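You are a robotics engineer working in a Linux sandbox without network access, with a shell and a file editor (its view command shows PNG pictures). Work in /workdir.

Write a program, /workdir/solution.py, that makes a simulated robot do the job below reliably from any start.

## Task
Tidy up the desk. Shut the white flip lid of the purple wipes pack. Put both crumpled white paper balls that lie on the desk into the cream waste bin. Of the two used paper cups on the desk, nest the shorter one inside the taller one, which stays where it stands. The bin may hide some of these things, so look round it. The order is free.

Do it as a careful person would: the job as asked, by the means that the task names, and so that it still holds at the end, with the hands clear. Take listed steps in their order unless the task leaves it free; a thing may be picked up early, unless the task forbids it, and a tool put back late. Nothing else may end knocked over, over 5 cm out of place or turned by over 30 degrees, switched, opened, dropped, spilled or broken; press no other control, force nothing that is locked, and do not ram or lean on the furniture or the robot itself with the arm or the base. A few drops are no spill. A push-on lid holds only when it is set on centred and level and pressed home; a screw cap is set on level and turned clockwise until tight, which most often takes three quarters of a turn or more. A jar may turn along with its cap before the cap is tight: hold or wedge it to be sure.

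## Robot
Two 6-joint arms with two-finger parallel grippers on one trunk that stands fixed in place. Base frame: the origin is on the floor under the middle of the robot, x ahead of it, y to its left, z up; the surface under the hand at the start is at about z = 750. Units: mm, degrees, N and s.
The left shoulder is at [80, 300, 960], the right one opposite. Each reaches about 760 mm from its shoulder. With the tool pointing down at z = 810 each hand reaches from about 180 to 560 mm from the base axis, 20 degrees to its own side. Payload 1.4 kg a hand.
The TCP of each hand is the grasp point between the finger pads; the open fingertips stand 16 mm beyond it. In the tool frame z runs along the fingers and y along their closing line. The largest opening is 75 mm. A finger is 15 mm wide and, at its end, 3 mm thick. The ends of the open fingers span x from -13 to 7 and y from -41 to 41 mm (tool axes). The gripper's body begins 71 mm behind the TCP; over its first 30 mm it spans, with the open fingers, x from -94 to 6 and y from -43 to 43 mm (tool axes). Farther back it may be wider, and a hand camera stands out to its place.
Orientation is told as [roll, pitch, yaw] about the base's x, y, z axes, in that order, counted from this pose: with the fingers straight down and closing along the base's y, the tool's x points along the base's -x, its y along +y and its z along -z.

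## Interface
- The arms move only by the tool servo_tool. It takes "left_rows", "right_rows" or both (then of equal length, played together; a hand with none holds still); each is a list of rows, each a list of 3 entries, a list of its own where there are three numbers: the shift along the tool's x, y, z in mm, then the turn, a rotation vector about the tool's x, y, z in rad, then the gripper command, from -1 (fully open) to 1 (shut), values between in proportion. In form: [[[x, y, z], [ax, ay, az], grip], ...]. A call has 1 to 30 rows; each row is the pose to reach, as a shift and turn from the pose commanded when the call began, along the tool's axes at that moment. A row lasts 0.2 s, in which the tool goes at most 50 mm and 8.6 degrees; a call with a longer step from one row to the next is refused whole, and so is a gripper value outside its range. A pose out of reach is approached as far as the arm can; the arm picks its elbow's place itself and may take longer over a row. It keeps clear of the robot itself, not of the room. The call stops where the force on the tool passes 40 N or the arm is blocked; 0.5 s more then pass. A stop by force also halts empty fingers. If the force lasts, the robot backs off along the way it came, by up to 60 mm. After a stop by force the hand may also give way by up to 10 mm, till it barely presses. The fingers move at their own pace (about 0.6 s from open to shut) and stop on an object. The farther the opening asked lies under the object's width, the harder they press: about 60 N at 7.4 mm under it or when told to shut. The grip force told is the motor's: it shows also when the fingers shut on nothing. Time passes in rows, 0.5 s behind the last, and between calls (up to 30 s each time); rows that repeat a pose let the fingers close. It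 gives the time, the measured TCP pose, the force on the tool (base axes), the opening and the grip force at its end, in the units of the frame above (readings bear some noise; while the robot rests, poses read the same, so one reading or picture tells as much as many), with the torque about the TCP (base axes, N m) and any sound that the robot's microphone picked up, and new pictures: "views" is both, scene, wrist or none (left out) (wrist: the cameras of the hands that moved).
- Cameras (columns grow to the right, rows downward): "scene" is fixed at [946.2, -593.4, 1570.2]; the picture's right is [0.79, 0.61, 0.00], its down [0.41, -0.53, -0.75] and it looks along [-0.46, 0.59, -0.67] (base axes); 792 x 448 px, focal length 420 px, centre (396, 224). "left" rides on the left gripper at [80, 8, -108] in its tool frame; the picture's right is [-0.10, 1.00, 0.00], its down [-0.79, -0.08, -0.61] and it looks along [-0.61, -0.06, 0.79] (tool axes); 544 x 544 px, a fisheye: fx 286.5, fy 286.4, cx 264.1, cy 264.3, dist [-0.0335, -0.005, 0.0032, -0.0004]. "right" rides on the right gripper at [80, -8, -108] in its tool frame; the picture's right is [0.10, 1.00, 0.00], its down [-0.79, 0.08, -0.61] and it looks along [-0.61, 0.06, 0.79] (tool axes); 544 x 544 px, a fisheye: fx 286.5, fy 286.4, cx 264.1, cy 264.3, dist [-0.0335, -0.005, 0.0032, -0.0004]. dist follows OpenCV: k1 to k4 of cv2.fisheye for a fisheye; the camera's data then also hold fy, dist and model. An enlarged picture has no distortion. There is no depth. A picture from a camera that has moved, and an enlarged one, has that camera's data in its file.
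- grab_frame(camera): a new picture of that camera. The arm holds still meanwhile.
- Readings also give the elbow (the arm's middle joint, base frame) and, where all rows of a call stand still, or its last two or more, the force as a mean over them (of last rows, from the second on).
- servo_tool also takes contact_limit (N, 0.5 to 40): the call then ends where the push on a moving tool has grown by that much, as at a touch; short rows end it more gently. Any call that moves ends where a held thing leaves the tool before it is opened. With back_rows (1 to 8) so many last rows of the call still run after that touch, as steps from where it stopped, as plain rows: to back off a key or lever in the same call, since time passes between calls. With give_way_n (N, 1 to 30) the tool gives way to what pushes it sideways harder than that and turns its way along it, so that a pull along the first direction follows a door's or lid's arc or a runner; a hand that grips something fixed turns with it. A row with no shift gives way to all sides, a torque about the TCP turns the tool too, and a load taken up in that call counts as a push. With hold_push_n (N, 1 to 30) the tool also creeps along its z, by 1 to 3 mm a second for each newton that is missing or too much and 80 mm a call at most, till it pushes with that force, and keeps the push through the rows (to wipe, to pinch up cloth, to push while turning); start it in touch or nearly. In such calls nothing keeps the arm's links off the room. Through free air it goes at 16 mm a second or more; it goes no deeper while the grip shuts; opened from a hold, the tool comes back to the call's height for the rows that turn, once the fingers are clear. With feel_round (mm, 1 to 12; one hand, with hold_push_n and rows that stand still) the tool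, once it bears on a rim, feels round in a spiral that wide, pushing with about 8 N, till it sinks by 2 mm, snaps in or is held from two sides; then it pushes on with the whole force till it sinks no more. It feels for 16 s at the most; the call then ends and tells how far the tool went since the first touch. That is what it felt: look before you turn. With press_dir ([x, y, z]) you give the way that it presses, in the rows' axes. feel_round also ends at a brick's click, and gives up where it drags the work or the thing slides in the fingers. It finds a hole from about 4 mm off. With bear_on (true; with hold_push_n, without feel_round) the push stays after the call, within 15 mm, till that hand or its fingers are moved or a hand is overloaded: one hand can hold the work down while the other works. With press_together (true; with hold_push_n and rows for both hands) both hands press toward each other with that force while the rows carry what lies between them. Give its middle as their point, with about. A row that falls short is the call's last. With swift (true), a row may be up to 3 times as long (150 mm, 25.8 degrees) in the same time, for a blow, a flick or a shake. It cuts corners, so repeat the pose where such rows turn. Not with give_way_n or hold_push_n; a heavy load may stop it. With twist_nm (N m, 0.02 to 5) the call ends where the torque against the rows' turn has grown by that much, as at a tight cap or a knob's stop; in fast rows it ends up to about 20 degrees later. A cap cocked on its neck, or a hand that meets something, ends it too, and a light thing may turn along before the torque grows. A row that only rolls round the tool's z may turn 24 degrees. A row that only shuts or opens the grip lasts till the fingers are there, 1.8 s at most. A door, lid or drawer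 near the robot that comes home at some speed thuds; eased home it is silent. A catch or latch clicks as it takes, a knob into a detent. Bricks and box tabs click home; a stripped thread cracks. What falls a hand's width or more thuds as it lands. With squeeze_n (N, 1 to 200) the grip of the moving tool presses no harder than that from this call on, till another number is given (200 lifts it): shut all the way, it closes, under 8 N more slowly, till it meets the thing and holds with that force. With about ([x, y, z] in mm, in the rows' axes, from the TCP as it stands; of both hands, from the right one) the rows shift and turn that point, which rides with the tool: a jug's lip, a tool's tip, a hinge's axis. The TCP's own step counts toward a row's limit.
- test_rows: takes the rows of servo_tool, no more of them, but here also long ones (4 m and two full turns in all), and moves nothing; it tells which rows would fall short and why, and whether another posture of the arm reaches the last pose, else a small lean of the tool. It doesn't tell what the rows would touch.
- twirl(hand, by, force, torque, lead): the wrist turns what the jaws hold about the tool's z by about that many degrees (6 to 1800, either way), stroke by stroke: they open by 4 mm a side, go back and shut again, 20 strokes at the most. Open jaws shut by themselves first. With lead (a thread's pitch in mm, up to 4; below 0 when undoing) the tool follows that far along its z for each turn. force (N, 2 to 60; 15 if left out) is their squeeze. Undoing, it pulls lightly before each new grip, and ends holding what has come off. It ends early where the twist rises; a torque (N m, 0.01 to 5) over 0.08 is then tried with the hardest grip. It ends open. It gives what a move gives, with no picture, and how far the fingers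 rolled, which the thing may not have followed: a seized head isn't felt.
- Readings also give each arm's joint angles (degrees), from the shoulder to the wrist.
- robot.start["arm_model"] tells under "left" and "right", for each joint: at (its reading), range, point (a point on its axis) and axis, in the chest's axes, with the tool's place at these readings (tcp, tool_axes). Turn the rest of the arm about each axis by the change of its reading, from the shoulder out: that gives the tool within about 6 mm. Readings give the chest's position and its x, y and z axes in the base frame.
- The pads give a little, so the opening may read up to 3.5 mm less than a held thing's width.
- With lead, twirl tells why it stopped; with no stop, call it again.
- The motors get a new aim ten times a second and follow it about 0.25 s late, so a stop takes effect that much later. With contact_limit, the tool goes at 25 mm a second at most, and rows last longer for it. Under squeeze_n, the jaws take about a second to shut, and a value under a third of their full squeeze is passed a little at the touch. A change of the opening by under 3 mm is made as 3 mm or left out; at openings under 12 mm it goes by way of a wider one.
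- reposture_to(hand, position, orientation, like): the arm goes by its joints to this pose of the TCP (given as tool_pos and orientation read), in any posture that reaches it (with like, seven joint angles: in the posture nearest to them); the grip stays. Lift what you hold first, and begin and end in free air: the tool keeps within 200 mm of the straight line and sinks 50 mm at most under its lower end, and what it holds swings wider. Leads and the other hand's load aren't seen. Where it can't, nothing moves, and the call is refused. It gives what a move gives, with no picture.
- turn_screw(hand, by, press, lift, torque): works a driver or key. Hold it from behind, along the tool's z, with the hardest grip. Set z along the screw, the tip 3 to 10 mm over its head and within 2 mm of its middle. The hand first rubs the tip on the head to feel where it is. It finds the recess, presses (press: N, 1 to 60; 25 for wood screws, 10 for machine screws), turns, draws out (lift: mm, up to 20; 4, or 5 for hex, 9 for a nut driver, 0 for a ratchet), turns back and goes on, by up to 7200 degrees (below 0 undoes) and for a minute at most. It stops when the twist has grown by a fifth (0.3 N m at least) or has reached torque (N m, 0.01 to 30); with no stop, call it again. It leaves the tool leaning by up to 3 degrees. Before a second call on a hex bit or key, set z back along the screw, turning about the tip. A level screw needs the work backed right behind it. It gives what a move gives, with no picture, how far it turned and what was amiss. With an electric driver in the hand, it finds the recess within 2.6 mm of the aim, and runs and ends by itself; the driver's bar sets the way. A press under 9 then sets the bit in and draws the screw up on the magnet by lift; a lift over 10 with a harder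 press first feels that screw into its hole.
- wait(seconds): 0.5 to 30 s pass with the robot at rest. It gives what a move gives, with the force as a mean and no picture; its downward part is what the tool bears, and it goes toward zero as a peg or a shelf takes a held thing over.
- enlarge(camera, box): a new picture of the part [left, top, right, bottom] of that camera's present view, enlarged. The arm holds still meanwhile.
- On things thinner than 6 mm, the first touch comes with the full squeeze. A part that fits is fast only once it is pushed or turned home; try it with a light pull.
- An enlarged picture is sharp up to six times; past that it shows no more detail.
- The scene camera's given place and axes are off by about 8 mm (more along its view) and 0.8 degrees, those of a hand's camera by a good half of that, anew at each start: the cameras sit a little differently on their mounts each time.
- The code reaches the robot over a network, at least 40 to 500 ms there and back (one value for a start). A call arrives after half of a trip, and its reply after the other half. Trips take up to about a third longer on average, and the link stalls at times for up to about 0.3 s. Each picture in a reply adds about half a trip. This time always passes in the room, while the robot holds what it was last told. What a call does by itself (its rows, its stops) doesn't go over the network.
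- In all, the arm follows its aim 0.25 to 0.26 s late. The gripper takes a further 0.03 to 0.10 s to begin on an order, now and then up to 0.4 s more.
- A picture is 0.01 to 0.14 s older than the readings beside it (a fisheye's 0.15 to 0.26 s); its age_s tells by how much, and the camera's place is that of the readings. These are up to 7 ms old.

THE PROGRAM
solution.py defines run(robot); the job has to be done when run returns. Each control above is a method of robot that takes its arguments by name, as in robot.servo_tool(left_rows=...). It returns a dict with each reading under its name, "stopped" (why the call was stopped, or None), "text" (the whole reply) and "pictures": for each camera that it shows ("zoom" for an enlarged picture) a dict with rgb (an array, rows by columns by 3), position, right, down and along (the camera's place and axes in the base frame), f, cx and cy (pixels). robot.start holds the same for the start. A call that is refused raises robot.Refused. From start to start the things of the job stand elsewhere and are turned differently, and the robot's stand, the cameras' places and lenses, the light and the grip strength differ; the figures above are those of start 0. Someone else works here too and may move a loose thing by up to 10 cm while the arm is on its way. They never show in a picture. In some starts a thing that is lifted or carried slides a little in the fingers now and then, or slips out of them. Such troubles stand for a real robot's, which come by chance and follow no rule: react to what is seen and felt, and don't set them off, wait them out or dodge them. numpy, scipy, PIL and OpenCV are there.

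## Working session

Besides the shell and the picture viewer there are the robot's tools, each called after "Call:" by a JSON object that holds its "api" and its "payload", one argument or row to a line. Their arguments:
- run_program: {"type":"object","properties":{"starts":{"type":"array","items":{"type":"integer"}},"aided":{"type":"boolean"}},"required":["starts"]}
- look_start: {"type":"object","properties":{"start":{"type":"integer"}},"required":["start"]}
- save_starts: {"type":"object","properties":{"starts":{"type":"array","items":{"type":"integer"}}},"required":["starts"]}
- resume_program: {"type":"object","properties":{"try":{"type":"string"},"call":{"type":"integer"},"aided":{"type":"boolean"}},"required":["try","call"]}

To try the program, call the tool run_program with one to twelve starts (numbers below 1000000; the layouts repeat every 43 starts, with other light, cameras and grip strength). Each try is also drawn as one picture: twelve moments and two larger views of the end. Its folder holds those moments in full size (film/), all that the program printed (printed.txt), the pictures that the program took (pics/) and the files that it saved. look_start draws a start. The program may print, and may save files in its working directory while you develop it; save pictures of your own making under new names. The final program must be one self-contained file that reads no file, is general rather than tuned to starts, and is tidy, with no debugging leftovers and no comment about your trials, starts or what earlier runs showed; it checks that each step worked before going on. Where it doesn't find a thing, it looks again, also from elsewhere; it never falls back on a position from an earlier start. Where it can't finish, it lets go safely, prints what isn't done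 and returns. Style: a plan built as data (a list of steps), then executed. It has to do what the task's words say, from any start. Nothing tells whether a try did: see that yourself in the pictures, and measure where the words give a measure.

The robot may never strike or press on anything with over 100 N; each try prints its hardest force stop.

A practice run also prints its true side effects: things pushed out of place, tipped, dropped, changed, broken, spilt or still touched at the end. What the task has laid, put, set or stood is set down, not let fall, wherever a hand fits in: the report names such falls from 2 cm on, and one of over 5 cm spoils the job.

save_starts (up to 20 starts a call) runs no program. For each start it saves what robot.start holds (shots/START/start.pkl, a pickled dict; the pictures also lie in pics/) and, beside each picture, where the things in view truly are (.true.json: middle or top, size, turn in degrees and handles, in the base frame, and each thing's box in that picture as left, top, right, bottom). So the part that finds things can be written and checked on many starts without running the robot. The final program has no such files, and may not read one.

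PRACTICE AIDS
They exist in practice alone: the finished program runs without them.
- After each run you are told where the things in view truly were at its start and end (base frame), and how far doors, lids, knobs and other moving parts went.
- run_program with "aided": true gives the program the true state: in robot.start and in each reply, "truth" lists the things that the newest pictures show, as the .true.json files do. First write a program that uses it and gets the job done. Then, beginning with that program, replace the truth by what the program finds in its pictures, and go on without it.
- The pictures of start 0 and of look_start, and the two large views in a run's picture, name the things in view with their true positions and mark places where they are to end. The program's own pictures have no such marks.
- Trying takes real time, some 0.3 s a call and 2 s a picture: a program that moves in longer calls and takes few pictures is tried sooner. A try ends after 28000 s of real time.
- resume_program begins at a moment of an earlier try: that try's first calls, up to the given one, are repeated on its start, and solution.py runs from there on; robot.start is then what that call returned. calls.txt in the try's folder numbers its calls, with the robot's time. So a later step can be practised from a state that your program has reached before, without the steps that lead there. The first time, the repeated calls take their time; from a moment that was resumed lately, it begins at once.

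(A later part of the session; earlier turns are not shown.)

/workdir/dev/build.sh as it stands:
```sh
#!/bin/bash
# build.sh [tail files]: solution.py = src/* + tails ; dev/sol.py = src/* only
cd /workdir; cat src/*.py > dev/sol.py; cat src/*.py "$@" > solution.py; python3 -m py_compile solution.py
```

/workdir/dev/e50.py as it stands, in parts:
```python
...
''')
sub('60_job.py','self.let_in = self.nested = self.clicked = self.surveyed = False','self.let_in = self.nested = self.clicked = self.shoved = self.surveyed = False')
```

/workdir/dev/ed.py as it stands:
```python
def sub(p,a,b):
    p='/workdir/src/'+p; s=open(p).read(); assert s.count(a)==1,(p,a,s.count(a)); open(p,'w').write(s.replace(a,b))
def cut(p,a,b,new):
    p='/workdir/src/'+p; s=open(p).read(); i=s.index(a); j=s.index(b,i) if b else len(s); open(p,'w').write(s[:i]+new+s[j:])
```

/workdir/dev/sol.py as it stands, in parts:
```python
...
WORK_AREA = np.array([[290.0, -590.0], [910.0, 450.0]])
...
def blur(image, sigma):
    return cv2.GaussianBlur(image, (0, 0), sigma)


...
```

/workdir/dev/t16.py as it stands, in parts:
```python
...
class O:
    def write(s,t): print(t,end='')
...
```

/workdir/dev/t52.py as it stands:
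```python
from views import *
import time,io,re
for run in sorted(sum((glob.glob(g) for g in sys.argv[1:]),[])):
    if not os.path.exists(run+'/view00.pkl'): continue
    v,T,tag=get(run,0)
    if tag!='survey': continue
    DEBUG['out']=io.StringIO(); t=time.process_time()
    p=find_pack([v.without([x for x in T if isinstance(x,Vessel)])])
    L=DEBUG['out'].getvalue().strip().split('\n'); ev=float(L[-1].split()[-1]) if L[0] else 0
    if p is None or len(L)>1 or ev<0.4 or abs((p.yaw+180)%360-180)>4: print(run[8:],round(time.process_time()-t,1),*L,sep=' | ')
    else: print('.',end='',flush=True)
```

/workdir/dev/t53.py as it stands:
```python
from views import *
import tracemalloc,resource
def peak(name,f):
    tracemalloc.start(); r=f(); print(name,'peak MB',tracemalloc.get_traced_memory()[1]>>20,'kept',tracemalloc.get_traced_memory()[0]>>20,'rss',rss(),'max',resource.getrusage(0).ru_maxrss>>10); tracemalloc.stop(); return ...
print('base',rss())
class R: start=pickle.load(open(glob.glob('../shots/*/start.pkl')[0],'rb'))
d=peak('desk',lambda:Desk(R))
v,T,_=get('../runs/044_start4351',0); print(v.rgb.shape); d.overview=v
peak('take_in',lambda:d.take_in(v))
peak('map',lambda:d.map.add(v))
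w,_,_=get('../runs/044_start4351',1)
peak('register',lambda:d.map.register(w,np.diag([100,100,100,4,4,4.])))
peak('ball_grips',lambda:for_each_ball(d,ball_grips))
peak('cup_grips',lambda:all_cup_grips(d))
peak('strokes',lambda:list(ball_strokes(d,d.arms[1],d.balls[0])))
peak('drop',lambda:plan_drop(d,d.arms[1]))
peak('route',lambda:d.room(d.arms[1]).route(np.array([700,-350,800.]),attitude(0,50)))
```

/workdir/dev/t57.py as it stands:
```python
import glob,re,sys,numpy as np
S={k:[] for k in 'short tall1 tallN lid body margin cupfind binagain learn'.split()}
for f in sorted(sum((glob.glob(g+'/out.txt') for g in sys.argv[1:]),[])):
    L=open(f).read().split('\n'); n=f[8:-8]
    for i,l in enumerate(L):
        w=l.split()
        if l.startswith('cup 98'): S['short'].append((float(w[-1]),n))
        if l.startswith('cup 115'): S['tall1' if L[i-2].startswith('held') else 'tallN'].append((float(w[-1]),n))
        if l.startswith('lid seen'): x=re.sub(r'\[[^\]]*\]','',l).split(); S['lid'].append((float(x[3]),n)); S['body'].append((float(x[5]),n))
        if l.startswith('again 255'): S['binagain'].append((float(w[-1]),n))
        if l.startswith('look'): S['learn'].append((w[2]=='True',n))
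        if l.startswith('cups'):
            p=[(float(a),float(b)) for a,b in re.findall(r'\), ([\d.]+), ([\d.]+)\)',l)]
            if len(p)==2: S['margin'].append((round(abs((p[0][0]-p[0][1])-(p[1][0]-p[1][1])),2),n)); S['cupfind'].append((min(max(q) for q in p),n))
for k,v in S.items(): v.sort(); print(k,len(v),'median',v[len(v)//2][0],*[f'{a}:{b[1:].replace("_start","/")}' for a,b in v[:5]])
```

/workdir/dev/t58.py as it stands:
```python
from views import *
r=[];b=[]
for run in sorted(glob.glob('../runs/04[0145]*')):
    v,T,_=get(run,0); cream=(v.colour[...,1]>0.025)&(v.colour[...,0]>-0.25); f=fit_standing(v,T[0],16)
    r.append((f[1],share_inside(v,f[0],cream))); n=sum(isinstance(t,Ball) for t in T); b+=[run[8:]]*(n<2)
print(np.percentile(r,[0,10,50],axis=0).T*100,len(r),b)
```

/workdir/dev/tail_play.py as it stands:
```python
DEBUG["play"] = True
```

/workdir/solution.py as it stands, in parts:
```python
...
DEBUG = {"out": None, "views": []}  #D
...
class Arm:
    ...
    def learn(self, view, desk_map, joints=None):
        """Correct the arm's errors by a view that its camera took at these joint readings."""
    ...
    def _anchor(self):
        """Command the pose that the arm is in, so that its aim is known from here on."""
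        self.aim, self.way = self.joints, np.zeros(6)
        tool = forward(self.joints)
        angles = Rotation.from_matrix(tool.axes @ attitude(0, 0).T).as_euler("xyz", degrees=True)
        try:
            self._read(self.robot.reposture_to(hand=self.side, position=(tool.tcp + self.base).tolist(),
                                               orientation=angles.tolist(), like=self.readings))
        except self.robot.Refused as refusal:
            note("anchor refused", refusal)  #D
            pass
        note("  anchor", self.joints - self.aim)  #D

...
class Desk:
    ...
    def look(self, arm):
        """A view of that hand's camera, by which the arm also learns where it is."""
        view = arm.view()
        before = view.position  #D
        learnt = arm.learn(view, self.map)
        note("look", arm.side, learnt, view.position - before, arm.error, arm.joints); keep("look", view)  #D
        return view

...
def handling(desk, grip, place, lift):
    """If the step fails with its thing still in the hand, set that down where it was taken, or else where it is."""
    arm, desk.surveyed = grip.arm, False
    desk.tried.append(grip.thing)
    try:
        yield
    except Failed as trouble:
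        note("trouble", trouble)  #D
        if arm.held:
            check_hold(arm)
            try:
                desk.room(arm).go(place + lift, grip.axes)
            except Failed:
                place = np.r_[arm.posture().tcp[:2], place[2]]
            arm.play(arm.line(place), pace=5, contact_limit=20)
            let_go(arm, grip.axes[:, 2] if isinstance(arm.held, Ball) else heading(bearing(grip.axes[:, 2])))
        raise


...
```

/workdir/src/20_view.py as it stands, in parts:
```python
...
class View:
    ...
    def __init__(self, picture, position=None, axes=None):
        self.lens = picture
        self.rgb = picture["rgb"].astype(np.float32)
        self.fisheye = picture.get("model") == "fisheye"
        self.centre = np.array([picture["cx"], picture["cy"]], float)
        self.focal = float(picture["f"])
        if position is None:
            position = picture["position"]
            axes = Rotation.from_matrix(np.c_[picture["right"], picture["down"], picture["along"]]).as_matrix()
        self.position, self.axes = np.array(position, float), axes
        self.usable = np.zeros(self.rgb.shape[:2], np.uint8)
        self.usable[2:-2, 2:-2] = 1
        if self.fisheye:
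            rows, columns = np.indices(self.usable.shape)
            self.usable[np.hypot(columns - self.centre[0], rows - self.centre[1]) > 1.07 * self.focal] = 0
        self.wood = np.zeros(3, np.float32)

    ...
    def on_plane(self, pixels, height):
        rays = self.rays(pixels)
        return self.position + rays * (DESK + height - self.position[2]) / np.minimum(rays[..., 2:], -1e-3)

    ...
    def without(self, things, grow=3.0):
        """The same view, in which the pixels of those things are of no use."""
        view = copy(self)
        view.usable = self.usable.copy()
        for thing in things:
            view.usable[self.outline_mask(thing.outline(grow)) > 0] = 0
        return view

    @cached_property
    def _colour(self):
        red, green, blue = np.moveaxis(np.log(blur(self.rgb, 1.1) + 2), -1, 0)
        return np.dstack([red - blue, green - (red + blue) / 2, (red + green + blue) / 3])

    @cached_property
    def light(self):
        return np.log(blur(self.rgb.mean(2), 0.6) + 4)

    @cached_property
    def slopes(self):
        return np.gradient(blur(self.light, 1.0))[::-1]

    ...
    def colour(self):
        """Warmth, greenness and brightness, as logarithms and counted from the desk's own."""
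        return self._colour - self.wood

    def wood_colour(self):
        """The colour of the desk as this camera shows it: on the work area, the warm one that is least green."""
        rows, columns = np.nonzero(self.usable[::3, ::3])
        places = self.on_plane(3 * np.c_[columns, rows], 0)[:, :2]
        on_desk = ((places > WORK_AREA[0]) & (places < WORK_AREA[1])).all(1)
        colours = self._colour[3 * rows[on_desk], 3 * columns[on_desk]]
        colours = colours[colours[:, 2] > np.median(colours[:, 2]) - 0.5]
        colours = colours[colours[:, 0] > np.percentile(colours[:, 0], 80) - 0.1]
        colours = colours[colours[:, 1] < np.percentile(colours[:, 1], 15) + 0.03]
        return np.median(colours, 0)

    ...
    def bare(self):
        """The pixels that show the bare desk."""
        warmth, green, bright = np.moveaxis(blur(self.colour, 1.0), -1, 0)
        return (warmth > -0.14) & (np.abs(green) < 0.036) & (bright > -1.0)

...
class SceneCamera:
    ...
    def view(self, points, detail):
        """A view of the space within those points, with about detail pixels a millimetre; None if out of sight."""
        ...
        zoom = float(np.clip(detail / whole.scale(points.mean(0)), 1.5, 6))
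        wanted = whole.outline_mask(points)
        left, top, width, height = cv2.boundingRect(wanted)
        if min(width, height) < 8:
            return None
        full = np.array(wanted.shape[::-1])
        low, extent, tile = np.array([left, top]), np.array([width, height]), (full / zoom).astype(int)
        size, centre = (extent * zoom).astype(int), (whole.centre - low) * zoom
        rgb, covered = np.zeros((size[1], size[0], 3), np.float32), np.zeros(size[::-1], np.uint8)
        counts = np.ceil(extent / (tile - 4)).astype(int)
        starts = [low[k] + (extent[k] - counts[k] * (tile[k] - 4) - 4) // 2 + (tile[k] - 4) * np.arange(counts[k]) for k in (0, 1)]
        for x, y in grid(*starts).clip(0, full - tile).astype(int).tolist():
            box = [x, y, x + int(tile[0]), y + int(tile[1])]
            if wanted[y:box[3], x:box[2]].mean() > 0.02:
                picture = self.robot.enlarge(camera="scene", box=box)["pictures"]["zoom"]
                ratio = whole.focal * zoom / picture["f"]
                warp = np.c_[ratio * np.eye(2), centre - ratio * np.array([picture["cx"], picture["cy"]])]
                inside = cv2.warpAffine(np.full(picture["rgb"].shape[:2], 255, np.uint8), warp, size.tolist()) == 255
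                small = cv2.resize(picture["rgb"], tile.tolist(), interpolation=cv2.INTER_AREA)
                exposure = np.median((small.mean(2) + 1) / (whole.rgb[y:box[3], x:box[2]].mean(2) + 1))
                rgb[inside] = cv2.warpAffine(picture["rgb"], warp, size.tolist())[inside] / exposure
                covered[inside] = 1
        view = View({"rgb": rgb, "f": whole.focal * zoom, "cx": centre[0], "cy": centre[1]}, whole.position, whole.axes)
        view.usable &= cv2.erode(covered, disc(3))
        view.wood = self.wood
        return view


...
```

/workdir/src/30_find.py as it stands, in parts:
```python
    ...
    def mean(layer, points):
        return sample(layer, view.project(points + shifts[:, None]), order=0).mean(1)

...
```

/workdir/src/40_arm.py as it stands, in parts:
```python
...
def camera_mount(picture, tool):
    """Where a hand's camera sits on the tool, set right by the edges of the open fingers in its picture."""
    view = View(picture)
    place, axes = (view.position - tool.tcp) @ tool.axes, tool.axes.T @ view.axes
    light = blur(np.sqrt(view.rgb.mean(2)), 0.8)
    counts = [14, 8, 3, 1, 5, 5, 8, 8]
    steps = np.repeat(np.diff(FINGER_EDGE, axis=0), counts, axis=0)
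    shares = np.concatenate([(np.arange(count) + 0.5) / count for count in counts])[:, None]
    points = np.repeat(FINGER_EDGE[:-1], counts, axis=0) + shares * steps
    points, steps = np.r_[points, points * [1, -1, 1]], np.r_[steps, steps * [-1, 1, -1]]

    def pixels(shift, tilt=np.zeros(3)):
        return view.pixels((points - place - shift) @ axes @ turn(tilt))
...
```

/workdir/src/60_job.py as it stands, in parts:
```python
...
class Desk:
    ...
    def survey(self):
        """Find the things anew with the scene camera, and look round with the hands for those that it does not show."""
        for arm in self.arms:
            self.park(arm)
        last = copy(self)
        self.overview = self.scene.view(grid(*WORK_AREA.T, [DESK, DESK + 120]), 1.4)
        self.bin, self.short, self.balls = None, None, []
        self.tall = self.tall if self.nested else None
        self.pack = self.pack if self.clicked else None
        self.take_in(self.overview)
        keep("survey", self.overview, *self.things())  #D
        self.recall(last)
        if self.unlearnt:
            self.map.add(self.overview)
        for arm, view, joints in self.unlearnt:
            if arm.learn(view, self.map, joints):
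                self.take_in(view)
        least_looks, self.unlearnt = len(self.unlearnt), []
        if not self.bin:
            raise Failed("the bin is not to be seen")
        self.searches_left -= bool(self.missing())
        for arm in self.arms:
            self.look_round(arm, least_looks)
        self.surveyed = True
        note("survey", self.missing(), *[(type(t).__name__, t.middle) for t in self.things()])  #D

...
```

Call:
{"api": "run_program", "payload": {
  "starts": [185822,13386,105149,37726,649359,190121,43407,301322]
}}

```text
start 185822: the program ran to its end; ended at 309 s after 201 calls; force stops 0; side effects: none; picture: runs/046_start185822/film.png
truly, at the start (base frame, mm): wipes lid middle [710.0, 254.0, 845.0], turned to 100.0 degrees (shut 0.0, open 150.0); paper ball middle [772.0, -248.0, 773.0]; waste bin middle [524.0, -20.0, 878.0], turned -164.0 degrees; paper ball middle [537.0, 255.0, 768.0]; used paper cup middle [598.0, -282.0, 799.0], turned -85.0 degrees; tall used paper cup middle [750.0, -50.0, 808.0], turned -161.0 degrees; wet wipe middle [710.0, 220.0, 799.0], its own corners [[642.0, 182.0, 798.0], [643.0, 253.0, 802.0], [778.0, 253.0, 802.0], [777.0, 182.0, 798.0]], 36% lying open; binned tissue middle [538.0, -11.0, 765.0], its own corners [[560.0, 39.0, 795.0], [465.0, 51.0, 760.0], [530.0, -58.0, 787.0], [607.0, -61.0, 754.0]], 72% lying open; wet wipes pack middle [710.0, 220.0, 781.0], turned -90.0 degrees; charging plug middle [715.0, -419.0, 754.0], turned 90.0 degrees
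truly, at the end (base frame, mm): wipes lid middle [712.0, 219.0, 816.0], turned to -0.0 degrees (shut 0.0, open 150.0); paper ball middle [503.0, -84.0, 778.0]; waste bin middle [524.0, -20.0, 878.0], turned -164.0 degrees; paper ball middle [501.0, -5.0, 772.0]; used paper cup middle [751.0, -51.0, 844.0], turned -26.0 degrees; tall used paper cup middle [751.0, -51.0, 808.0], turned -161.0 degrees
truly, parts that move: wipes lid turns from 0 (shut) to 150 (open) degrees: 100 at the start, -0 to 100 on the way, -0 at the end; small notebook cover turns from 0 (shut) to 175 (open) degrees: -0 at the start, -0 to -0 on the way, -0 at the end; earbud case lid turns from 0 (shut) to 105 (open) degrees: -0 at the start, -0 to -0 on the way, -0 at the end; ctrl key slides from 0 (shut) to 1 (open) mm: -0 at the start, -0 to -0 on the way, -0 at the end; fn key slides from 0 (shut) to 1 (open) mm: -0 at the start, -0 to -0 on the way, -0 at the end; forward arrow key slides from 0 (shut) to 1 (open) mm: -0 at the start, -0 to -0 on the way, -0 at the end; click pad slides from 0 (shut) to 1 (open) mm: -0 at the start, -0 to -0 on the way, -0 at the end; shift key slides from 0 (shut) to 1 (open) mm: -0 at the start, -0 to -0 on the way, -0 at the end
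Could not put the other paper ball into the bin this time: there is too little room at a paper ball.
Could not nest the short cup in the tall one this time: there is too little room at the cups.
Could not put the other paper ball into the bin this time: there is too little room at a paper ball.
Could not nest the short cup in the tall one this time: there is too little room at the cups.
The desk is tidy.

start 13386: the program ran to its end; ended at 229 s after 138 calls; force stops 0; side effects: none; picture: runs/046_start13386/film.png
truly, at the start (base frame, mm): wipes lid middle [610.0, 154.0, 845.0], turned to 100.0 degrees (shut 0.0, open 150.0); paper ball middle [672.0, -348.0, 773.0]; waste bin middle [400.0, -118.0, 878.0], turned -78.0 degrees; paper ball middle [437.0, 155.0, 768.0]; used paper cup middle [465.0, -382.0, 799.0], turned 130.0 degrees; tall used paper cup middle [628.0, -238.0, 808.0], turned 142.0 degrees; binned tissue middle [392.0, -104.0, 765.0], its own corners [[344.0, -78.0, 795.0], [325.0, -172.0, 761.0], [438.0, -114.0, 785.0], [447.0, -38.0, 754.0]], 71% lying open; wet wipe middle [610.0, 120.0, 799.0], its own corners [[542.0, 82.0, 798.0], [543.0, 153.0, 802.0], [678.0, 153.0, 802.0], [677.0, 82.0, 798.0]], 36% lying open; wet wipes pack middle [610.0, 120.0, 781.0], turned -90.0 degrees; charging plug middle [615.0, -519.0, 754.0], turned 90.0 degrees; bottle cap middle [805.0, -437.0, 940.0], turned -90.0 degrees; drinking bottle middle [805.0, -435.0, 845.0], turned -90.0 degrees; small notebook cover middle [813.0, 283.0, 754.0], turned to -0.0 degrees (shut 0.0, open 175.0); small notebook middle [813.0, 283.0, 752.0], turned 39.0 degrees; click pad middle [768.0, -76.0, 766.0], slid to -0.0 (shut 0.0, open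 1.0)
truly, at the end (base frame, mm): wipes lid middle [615.0, 117.0, 816.0], turned to -0.0 degrees (shut 0.0, open 150.0); waste bin middle [400.0, -118.0, 878.0], turned -78.0 degrees; used paper cup middle [627.0, -239.0, 843.0], turned 139.0 degrees; tall used paper cup middle [627.0, -239.0, 808.0], turned 139.0 degrees; binned tissue middle [394.0, -106.0, 762.0], its own corners [[344.0, -81.0, 794.0], [326.0, -174.0, 762.0], [451.0, -122.0, 777.0], [446.0, -37.0, 754.0]], 78% lying open
truly, parts that move: wipes lid turns from 0 (shut) to 150 (open) degrees: 100 at the start, -0 to 100 on the way, -0 at the end; small notebook cover turns from 0 (shut) to 175 (open) degrees: -0 at the start, -0 to -0 on the way, -0 at the end; click pad slides from 0 (shut) to 1 (open) mm: -0 at the start, -0 to -0 on the way, -0 at the end; earbud case lid turns from 0 (shut) to 105 (open) degrees: -0 at the start, -0 to -0 on the way, -0 at the end; second shift key slides from 0 (shut) to 1 (open) mm: -0 at the start, -0 to -0 on the way, -0 at the end; enter key slides from 0 (shut) to 1 (open) mm: -0 at the start, -0 to -0 on the way, -0 at the end; backspace key slides from 0 (shut) to 1 (open) mm: -0 at the start, -0 to -0 on the way, -0 at the end; shift key slides from 0 (shut) to 1 (open) mm: -0 at the start, -0 to -0 on the way, -0 at the end
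The desk is tidy.

start 105149: the program ran to its end; ended at 207 s after 138 calls; force stops 0; side effects: none; picture: runs/046_start105149/film.png
truly, at the start (base frame, mm): wipes lid middle [660.0, 204.0, 845.0], turned to 100.0 degrees (shut 0.0, open 150.0); paper ball middle [722.0, -298.0, 773.0]; waste bin middle [445.0, -60.0, 878.0], turned 1.0 degrees; paper ball middle [487.0, 205.0, 768.0]; used paper cup middle [468.0, -278.0, 799.0], turned 88.0 degrees; tall used paper cup middle [661.0, -128.0, 808.0], turned 96.0 degrees; wet wipe middle [660.0, 170.0, 799.0], its own corners [[592.0, 132.0, 798.0], [593.0, 203.0, 802.0], [728.0, 203.0, 802.0], [727.0, 132.0, 798.0]], 36% lying open; wet wipes pack middle [660.0, 170.0, 781.0], turned -90.0 degrees
truly, at the end (base frame, mm): wipes lid middle [664.0, 168.0, 816.0], turned to -0.0 degrees (shut 0.0, open 150.0); waste bin middle [445.0, -60.0, 878.0], turned 1.0 degrees; used paper cup middle [661.0, -128.0, 849.0], turned 106.0 degrees; tall used paper cup middle [661.0, -128.0, 808.0], turned 96.0 degrees
truly, parts that move: wipes lid turns from 0 (shut) to 150 (open) degrees: 100 at the start, -0 to 100 on the way, -0 at the end; small notebook cover turns from 0 (shut) to 175 (open) degrees: -0 at the start, -0 to -0 on the way, -0 at the end; earbud case lid turns from 0 (shut) to 105 (open) degrees: -0 at the start, -0 to -0 on the way, -0 at the end; ctrl key slides from 0 (shut) to 1 (open) mm: -0 at the start, -0 to -0 on the way, -0 at the end; fn key slides from 0 (shut) to 1 (open) mm: -0 at the start, -0 to -0 on the way, -0 at the end; shift key slides from 0 (shut) to 1 (open) mm: -0 at the start, -0 to -0 on the way, -0 at the end; lock key slides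 from 0 (shut) to 1 (open) mm: -0 at the start, -0 to -0 on the way, -0 at the end; forward arrow key slides from 0 (shut) to 1 (open) mm: -0 at the start, -0 to -0 on the way, -0 at the end
The desk is tidy.

start 37726: the program ran to its end; ended at 262 s after 151 calls; force stops 0; side effects: none; picture: runs/046_start37726/film.png
truly, at the start (base frame, mm): wipes lid middle [610.0, 254.0, 845.0], turned to 100.0 degrees (shut 0.0, open 150.0); paper ball middle [672.0, -248.0, 773.0]; waste bin middle [487.0, -13.0, 878.0], turned -91.0 degrees; paper ball middle [437.0, 255.0, 768.0]; used paper cup middle [453.0, -311.0, 799.0], turned 117.0 degrees; tall used paper cup middle [775.0, -236.0, 808.0], turned 68.0 degrees; wet wipe middle [610.0, 220.0, 799.0], its own corners [[542.0, 182.0, 798.0], [543.0, 253.0, 802.0], [678.0, 253.0, 802.0], [677.0, 182.0, 798.0]], 36% lying open; wet wipes pack middle [610.0, 220.0, 781.0], turned -90.0 degrees; charging plug middle [615.0, -419.0, 754.0], turned 90.0 degrees; binned tissue middle [482.0, 3.0, 765.0], its own corners [[441.0, 38.0, 795.0], [402.0, -49.0, 760.0], [524.0, -17.0, 786.0], [550.0, 55.0, 754.0]], 71% lying open; drinking bottle middle [805.0, -335.0, 845.0], turned -90.0 degrees; bottle cap middle [805.0, -337.0, 940.0], turned -90.0 degrees; earbud case lid middle [814.0, 230.0, 771.0], turned to -0.0 degrees (shut 0.0, open 105.0); small notebook cover middle [813.0, 383.0, 754.0], turned to -0.0 degrees (shut 0.0, open 175.0); small notebook middle [813.0, 383.0, 752.0], turned 39.0 degrees
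truly, at the end (base frame, mm): wipes lid middle [610.0, 219.0, 816.0], turned to -0.0 degrees (shut 0.0, open 150.0); paper ball middle [435.0, -27.0, 783.0]; waste bin middle [487.0, -13.0, 878.0], turned -91.0 degrees; used paper cup middle [774.0, -236.0, 843.0], turned 159.0 degrees; tall used paper cup middle [774.0, -236.0, 808.0], turned 69.0 degrees; charging plug middle [615.0, -419.0, 754.0], turned 90.0 degrees; wet wipes pack middle [610.0, 220.0, 781.0], turned -90.0 degrees
truly, parts that move: wipes lid turns from 0 (shut) to 150 (open) degrees: 100 at the start, -0 to 100 on the way, -0 at the end; earbud case lid turns from 0 (shut) to 105 (open) degrees: -0 at the start, -0 to -0 on the way, -0 at the end; small notebook cover turns from 0 (shut) to 175 (open) degrees: -0 at the start, -0 to -0 on the way, -0 at the end; ctrl key slides from 0 (shut) to 1 (open) mm: -0 at the start, -0 to -0 on the way, -0 at the end; fn key slides from 0 (shut) to 1 (open) mm: -0 at the start, -0 to -0 on the way, -0 at the end; shift key slides from 0 (shut) to 1 (open) mm: -0 at the start, -0 to -0 on the way, -0 at the end; lock key slides from 0 (shut) to 1 (open) mm: -0 at the start, -0 to -0 on the way, -0 at the end; forward arrow key slides from 0 (shut) to 1 (open) mm: -0 at the start, -0 to -0 on the way, -0 at the end
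The desk is tidy.

start 649359: the program ran to its end; ended at 213 s after 151 calls; force stops 0; side effects: none; picture: runs/046_start649359/film.png
truly, at the start (base frame, mm): wipes lid middle [660.0, 204.0, 845.0], turned to 100.0 degrees (shut 0.0, open 150.0); paper ball middle [722.0, -298.0, 773.0]; waste bin middle [480.0, -50.0, 878.0], turned -90.0 degrees; paper ball middle [487.0, 205.0, 768.0]; used paper cup middle [488.0, -231.0, 799.0], turned -18.0 degrees; tall used paper cup middle [701.0, -155.0, 808.0], turned 53.0 degrees; wet wipe middle [660.0, 170.0, 799.0], its own corners [[592.0, 132.0, 798.0], [593.0, 203.0, 802.0], [728.0, 203.0, 802.0], [727.0, 132.0, 798.0]], 36% lying open; wet wipes pack middle [660.0, 170.0, 781.0], turned -90.0 degrees
truly, at the end (base frame, mm): wipes lid middle [664.0, 168.0, 816.0], turned to -0.0 degrees (shut 0.0, open 150.0); waste bin middle [480.0, -50.0, 878.0], turned -90.0 degrees; used paper cup middle [701.0, -155.0, 843.0], turned -15.0 degrees; tall used paper cup middle [701.0, -155.0, 808.0], turned 52.0 degrees
truly, parts that move: wipes lid turns from 0 (shut) to 150 (open) degrees: 100 at the start, -0 to 100 on the way, -0 at the end; small notebook cover turns from 0 (shut) to 175 (open) degrees: -0 at the start, -0 to -0 on the way, -0 at the end; earbud case lid turns from 0 (shut) to 105 (open) degrees: -0 at the start, -0 to -0 on the way, -0 at the end; forward arrow key slides from 0 (shut) to 1 (open) mm: -0 at the start, -0 to -0 on the way, -0 at the end; down arrow key slides from 0 (shut) to 1 (open) mm: -0 at the start, -0 to -0 on the way, -0 at the end; end key slides from 0 (shut) to 1 (open) mm: -0 at the start, -0 to -0 on the way, -0 at the end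; up arrow key slides from 0 (shut) to 1 (open) mm: -0 at the start, -0 to -0 on the way, -0 at the end; page down key slides from 0 (shut) to 1 (open) mm: -0 at the start, -0 to -0 on the way, -0 at the end
The desk is tidy.

start 190121: the program ran to its end; ended at 225 s after 151 calls; force stops 0; side effects: none; picture: runs/046_start190121/film.png
truly, at the start (base frame, mm): wipes lid middle [710.0, 204.0, 845.0], turned to 100.0 degrees (shut 0.0, open 150.0); paper ball middle [772.0, -298.0, 773.0]; waste bin middle [515.0, -54.0, 878.0], turned 71.0 degrees; paper ball middle [537.0, 205.0, 768.0]; used paper cup middle [590.0, -317.0, 799.0], turned 55.0 degrees; tall used paper cup middle [738.0, -137.0, 808.0], turned 110.0 degrees; discarded note middle [503.0, -16.0, 754.0], its own corners [[546.0, -47.0, 754.0], [534.0, 28.0, 754.0], [459.0, 15.0, 754.0], [471.0, -60.0, 754.0]], 100% lying open; wet wipe middle [710.0, 170.0, 799.0], its own corners [[642.0, 132.0, 798.0], [643.0, 203.0, 802.0], [778.0, 203.0, 802.0], [777.0, 132.0, 798.0]], 36% lying open; wet wipes pack middle [710.0, 170.0, 781.0], turned -90.0 degrees
truly, at the end (base frame, mm): wipes lid middle [710.0, 169.0, 816.0], turned to -0.0 degrees (shut 0.0, open 150.0); paper ball middle [514.0, -107.0, 784.0]; waste bin middle [515.0, -54.0, 878.0], turned 71.0 degrees; used paper cup middle [737.0, -136.0, 848.0], turned 98.0 degrees; tall used paper cup middle [738.0, -136.0, 808.0], turned 110.0 degrees
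truly, parts that move: wipes lid turns from 0 (shut) to 150 (open) degrees: 100 at the start, -0 to 100 on the way, -0 at the end; small notebook cover turns from 0 (shut) to 175 (open) degrees: -0 at the start, -0 to -0 on the way, -0 at the end; earbud case lid turns from 0 (shut) to 105 (open) degrees: -0 at the start, -0 to -0 on the way, -0 at the end; ctrl key slides from 0 (shut) to 1 (open) mm: -0 at the start, -0 to -0 on the way, -0 at the end; fn key slides from 0 (shut) to 1 (open) mm: -0 at the start, -0 to -0 on the way, -0 at the end; click pad slides from 0 (shut) to 1 (open) mm: -0 at the start, -0 to -0 on the way, -0 at the end; lock key slides from 0 (shut) to 1 (open) mm: -0 at the start, -0 to -0 on the way, -0 at the end; shift key slides from 0 (shut) to 1 (open) mm: -0 at the start, -0 to -0 on the way, -0 at the end
Could not put the other paper ball into the bin this time: there is too little room at a paper ball.
The desk is tidy.

start 43407: the program ran to its end; ended at 242 s after 153 calls; force stops 0; side effects: none; picture: runs/046_start43407/film.png
truly, at the start (base frame, mm): wipes lid middle [710.0, 254.0, 845.0], turned to 100.0 degrees (shut 0.0, open 150.0); paper ball middle [772.0, -248.0, 773.0]; waste bin middle [482.0, -18.0, 878.0], turned 94.0 degrees; paper ball middle [537.0, 255.0, 768.0]; used paper cup middle [587.0, -252.0, 799.0], turned -175.0 degrees; tall used paper cup middle [732.0, -47.0, 808.0], turned -101.0 degrees; wet wipe middle [710.0, 220.0, 799.0], its own corners [[642.0, 182.0, 798.0], [643.0, 253.0, 802.0], [778.0, 253.0, 802.0], [777.0, 182.0, 798.0]], 36% lying open; wet wipes pack middle [710.0, 220.0, 781.0], turned -90.0 degrees
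truly, at the end (base frame, mm): wipes lid middle [710.0, 219.0, 816.0], turned to -0.0 degrees (shut 0.0, open 150.0); paper ball middle [428.0, -37.0, 783.0]; waste bin middle [482.0, -18.0, 878.0], turned 94.0 degrees; used paper cup middle [732.0, -47.0, 842.0], turned -125.0 degrees; tall used paper cup middle [732.0, -47.0, 808.0], turned -102.0 degrees
truly, parts that move: wipes lid turns from 0 (shut) to 150 (open) degrees: 100 at the start, -0 to 100 on the way, -0 at the end; small notebook cover turns from 0 (shut) to 175 (open) degrees: -0 at the start, -0 to -0 on the way, -0 at the end; earbud case lid turns from 0 (shut) to 105 (open) degrees: -0 at the start, -0 to -0 on the way, -0 at the end; ctrl key slides from 0 (shut) to 1 (open) mm: -0 at the start, -0 to -0 on the way, -0 at the end; fn key slides from 0 (shut) to 1 (open) mm: -0 at the start, -0 to -0 on the way, -0 at the end; click pad slides from 0 (shut) to 1 (open) mm: -0 at the start, -0 to -0 on the way, -0 at the end; lock key slides from 0 (shut) to 1 (open) mm: -0 at the start, -0 to -0 on the way, -0 at the end; shift key slides from 0 (shut) to 1 (open) mm: -0 at the start, -0 to -0 on the way, -0 at the end
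Could not put the other paper ball into the bin this time: there is too little room at a paper ball.
The desk is tidy.

start 301322: the program ran to its end; ended at 225 s after 133 calls; force stops 0; side effects: none; picture: runs/046_start301322/film.png
truly, at the start (base frame, mm): wipes lid middle [660.0, 154.0, 845.0], turned to 100.0 degrees (shut 0.0, open 150.0); paper ball middle [722.0, -348.0, 773.0]; waste bin middle [480.0, -100.0, 878.0], turned -90.0 degrees; paper ball middle [487.0, 155.0, 768.0]; used paper cup middle [578.0, -449.0, 799.0], turned 34.0 degrees; tall used paper cup middle [621.0, -275.0, 808.0], turned -95.0 degrees; wet wipe middle [660.0, 120.0, 799.0], its own corners [[592.0, 82.0, 798.0], [593.0, 153.0, 802.0], [728.0, 153.0, 802.0], [727.0, 82.0, 798.0]], 36% lying open; wet wipes pack middle [660.0, 120.0, 781.0], turned -90.0 degrees; charging plug middle [665.0, -519.0, 754.0], turned 90.0 degrees
truly, at the end (base frame, mm): wipes lid middle [662.0, 119.0, 816.0], turned to -0.0 degrees (shut 0.0, open 150.0); paper ball middle [469.0, -151.0, 778.0]; waste bin middle [480.0, -100.0, 878.0], turned -90.0 degrees; used paper cup middle [619.0, -276.0, 848.0], turned 71.0 degrees; tall used paper cup middle [619.0, -276.0, 808.0], turned -100.0 degrees
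truly, parts that move: wipes lid turns from 0 (shut) to 150 (open) degrees: 100 at the start, -0 to 100 on the way, -0 at the end; small notebook cover turns from 0 (shut) to 175 (open) degrees: -0 at the start, -0 to -0 on the way, -0 at the end; earbud case lid turns from 0 (shut) to 105 (open) degrees: -0 at the start, -0 to -0 on the way, -0 at the end; second shift key slides from 0 (shut) to 1 (open) mm: -0 at the start, -0 to -0 on the way, -0 at the end; click pad slides from 0 (shut) to 1 (open) mm: -0 at the start, -0 to -0 on the way, -0 at the end; space key slides from 0 (shut) to 1 (open) mm: -0 at the start, -0 to -0 on the way, -0 at the end; enter key slides from 0 (shut) to 1 (open) mm: -0 at the start, -0 to -0 on the way, -0 at the end; shift key slides from 0 (shut) to 1 (open) mm: -0 at the start, -0 to -0 on the way, -0 at the end
Could not put the other paper ball into the bin this time: there is too little room at a paper ball.
The desk is tidy.
```

```bash
cd /workdir/dev; cp ../solution.py good_046.py; rm -f good_046_candidate.py; cat > final.py <<'E'
# final.py: writes dev/final_solution.py = src/* without the debug lines
import glob,re,ast,sys
parts=[]
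for f in sorted(glob.glob('/workdir/src/*.py')):
    t='\n'.join(l for l in open(f).read().split('\n') if not l.endswith('#D')).strip('\n')
    if t: parts.append(t)
s='\n\n\n'.join(parts)+'\n'
for a,b in [('except self.robot.Refused as refusal:','except self.robot.Refused:'),('        learnt = arm.learn(view, self.map)','        arm.learn(view, self.map)'),
            ('    except Failed as trouble:\n        if arm.held','    except Failed:\n        if arm.held')]:
    assert s.count(a)==1,a; s=s.replace(a,b)
s=re.sub(r'\n{4,}','\n\n\n',s)
open('/workdir/dev/final_solution.py','w').write(s)
assert not re.search(r'\b(note|DEBUG|pickle)\b|keep\("',s)
tree=ast.parse(s)
names=[n.id for n in ast.walk(tree) if isinstance(n,ast.Name) and isinstance(n.ctx,ast.Load)]+[n.attr for n in ast.walk(tree) if isinstance(n,ast.Attribute) and isinstance(n.ctx,ast.Load)]
for fn in ast.walk(tree):
    if isinstance(fn,ast.FunctionDef):
        loads={n.id for n in ast.walk(fn) if isinstance(n,ast.Name) and isinstance(n.ctx,ast.Load)}
        un={n.id for n in ast.walk(fn) if isinstance(n,ast.Name) and isinstance(n.ctx,ast.Store)}|{a.arg for a in fn.args.args}
        if un-loads-{'_','self'}: print('unused in',fn.name,un-loads-{'_','self'})
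        if fn.name not in names and not fn.name.startswith('__') and fn.name!='run': print('never used',fn.name)
for n in tree.body:
    if isinstance(n,ast.Assign):
        for m in ast.walk(n.targets[0]):
            if isinstance(m,ast.Name) and m.id not in names: print('unused constant',m.id)
print(s.count('\n'),'lines; longest',max(map(len,s.split('\n'))),'; over 130:',sum(len(l)>130 for l in s.split('\n')))
E
python3 final.py; python3 t57.py '../runs/046*'; grep -h "^inner\|^END" ../runs/046*/out.txt | tr '\n' ' '; python3 -c "
print([l+43*k for l,k in zip(range(22,38),[411,2545,977,15201,4521,1109,7107,88,19191,606,3003,12121,250,9009,5656,22222])])"
```

```text
1810 lines; longest 131 ; over 130: 1
short 32 median 0.92 0.79:46/37726 0.84:46/37726 0.85:46/190121 0.89:46/190121 0.89:46/190121
tall1 9 median 0.86 0.76:46/43407 0.81:46/43407 0.83:46/105149 0.84:46/301322 0.86:46/13386
tallN 40 median 0.86 0.73:46/185822 0.73:46/43407 0.76:46/105149 0.79:46/190121 0.79:46/301322
lid 8 median 0.5 0.44:46/190121 0.46:46/301322 0.47:46/649359 0.48:46/185822 0.5:46/105149
body 8 median 0.24 0.2:46/185822 0.2:46/37726 0.21:46/190121 0.21:46/43407 0.24:46/301322
margin 31 median 1.04 0.51:46/37726 0.55:46/37726 0.56:46/37726 0.56:46/37726 0.92:46/301322
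cupfind 31 median 1.21 1.04:46/37726 1.04:46/37726 1.05:46/37726 1.07:46/37726 1.16:46/13386
binagain 16 median 0.82 0.69:46/13386 0.72:46/301322 0.75:46/13386 0.76:46/190121 0.76:46/301322
learn 34 median True True:46/105149 True:46/105149 True:46/105149 True:46/105149 True:46/13386
inner 148.07 0.93 END [] 26.0 368 inner 141.56 0.93 END [] 25.25 315 inner 142.43 0.82 END [] 35.92 422 inner 147.24 0.97 END [] 24.35 423 inner 144.09 0.79 END [] 21.82 323 inner 140.31 0.89 END [] 28.39 446 inner 141.48 0.86 END [] 24.13 398 inner 142.02 0.68 END [] 30.09 385 [17695, 109458, 42035, 653668, 194429, 47714, 305629, 3813, 825243, 26089, 129161, 521236, 10784, 387422, 243244, 955583]
```

```bash
cd /workdir/dev; grep -n "\.rgb\|_colour" ../src/*.py | grep -v "#D" | cut -c1-170; python3 - <<'E'
from ed import *
sub('20_view.py','''        self.lens = picture
        self.rgb = picture["rgb"].astype(np.float32)
''','''        self.lens, self.rgb = picture, picture["rgb"]
''')
cut('20_view.py','''    @cached_property
    def _colour(self):''','''    @cached_property
    def slopes''','''    @cached_property
    def light(self):
        return np.log(blur(self.rgb.mean(2, dtype=np.float32), 0.6) + 4)

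''')
cut('20_view.py','''        return self._colour - self.wood
''','''        colours = colours[colours[:, 2] > np.median''','''        red, green, blue = (np.log(blur(self.rgb[..., k].astype(np.float32), 1.1) + 2) for k in range(3))
        colour = np.dstack([red - blue, green - (red + blue) / 2, (red + green + blue) / 3])
        colour -= self.wood
        return colour

    def wood_colour(self):
        """The colour of the desk as this camera shows it: on the work area, the warm one that is least green."""
        rows, columns = np.nonzero(self.usable[::3, ::3])
        places = self.on_plane(3 * np.c_[columns, rows], 0)[:, :2]
        on_desk = ((places > WORK_AREA[0]) & (places < WORK_AREA[1])).all(1)
        colours = self.colour[3 * rows[on_desk], 3 * columns[on_desk]] + self.wood
''')
sub('20_view.py','''        warmth, green, bright = np.moveaxis(blur(self.colour, 1.0), -1, 0)
''','''        warmth, green, bright = (blur(self.colour[..., k], 1.0) for k in range(3))
''')
sub('20_view.py','np.zeros((size[1], size[0], 3), np.float32), np.zeros','np.zeros((size[1], size[0], 3), np.uint8), np.zeros')
sub('20_view.py','''rgb[inside] = cv2.warpAffine(picture["rgb"], warp, size.tolist())[inside] / exposure''','''rgb[inside] = cv2.convertScaleAbs(cv2.warpAffine(picture["rgb"], warp, size.tolist()), alpha=1 / exposure)[inside]''')
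sub('40_arm.py','light = blur(np.sqrt(view.rgb.mean(2)), 0.8)','light = blur(np.sqrt(view.rgb.mean(2, dtype=np.float32)), 0.8)')
sub('60_job.py','''        last = copy(self)
''','''        self.overview = None
        last = copy(self)
''')
E
bash build.sh; python3 t53.py | head -6; python3 t52.py '../runs/046*'; echo; python3 t58.py
```

```text
../src/20_view.py:9:        self.rgb = picture["rgb"].astype(np.float32)
../src/20_view.py:17:        self.usable = np.zeros(self.rgb.shape[:2], np.uint8)
../src/20_view.py:81:    def _colour(self):
../src/20_view.py:82:        red, green, blue = np.moveaxis(np.log(blur(self.rgb, 1.1) + 2), -1, 0)
../src/20_view.py:87:        return np.log(blur(self.rgb.mean(2), 0.6) + 4)
../src/20_view.py:96:        return self._colour - self.wood
../src/20_view.py:98:    def wood_colour(self):
../src/20_view.py:103:        colours = self._colour[3 * rows[on_desk], 3 * columns[on_desk]]
../src/20_view.py:142:        self.wood = self.whole.wood_colour()
../src/20_view.py:166:                exposure = np.median((small.mean(2) + 1) / (whole.rgb[y:box[3], x:box[2]].mean(2) + 1))
../src/40_arm.py:59:    light = blur(np.sqrt(view.rgb.mean(2)), 0.8)
../src/40_arm.py:109:        self.wood = self.view(picture).wood_colour()
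base 92
desk peak MB 28 kept 17 rss 118 max 126
(1005, 1768, 3)
take_in peak MB 93 kept 27 rss 166 max 220
map peak MB 49 kept 1 rss 176 max 220
register peak MB 20 kept 4 rss 185 max 220
........
[[43.9 57.8 73.2]
 [95.  96.6 98.2]] 37 []
```

```bash
cd /workdir/dev; bash build.sh dev/tail_play.py
```

```text
(no output)
```

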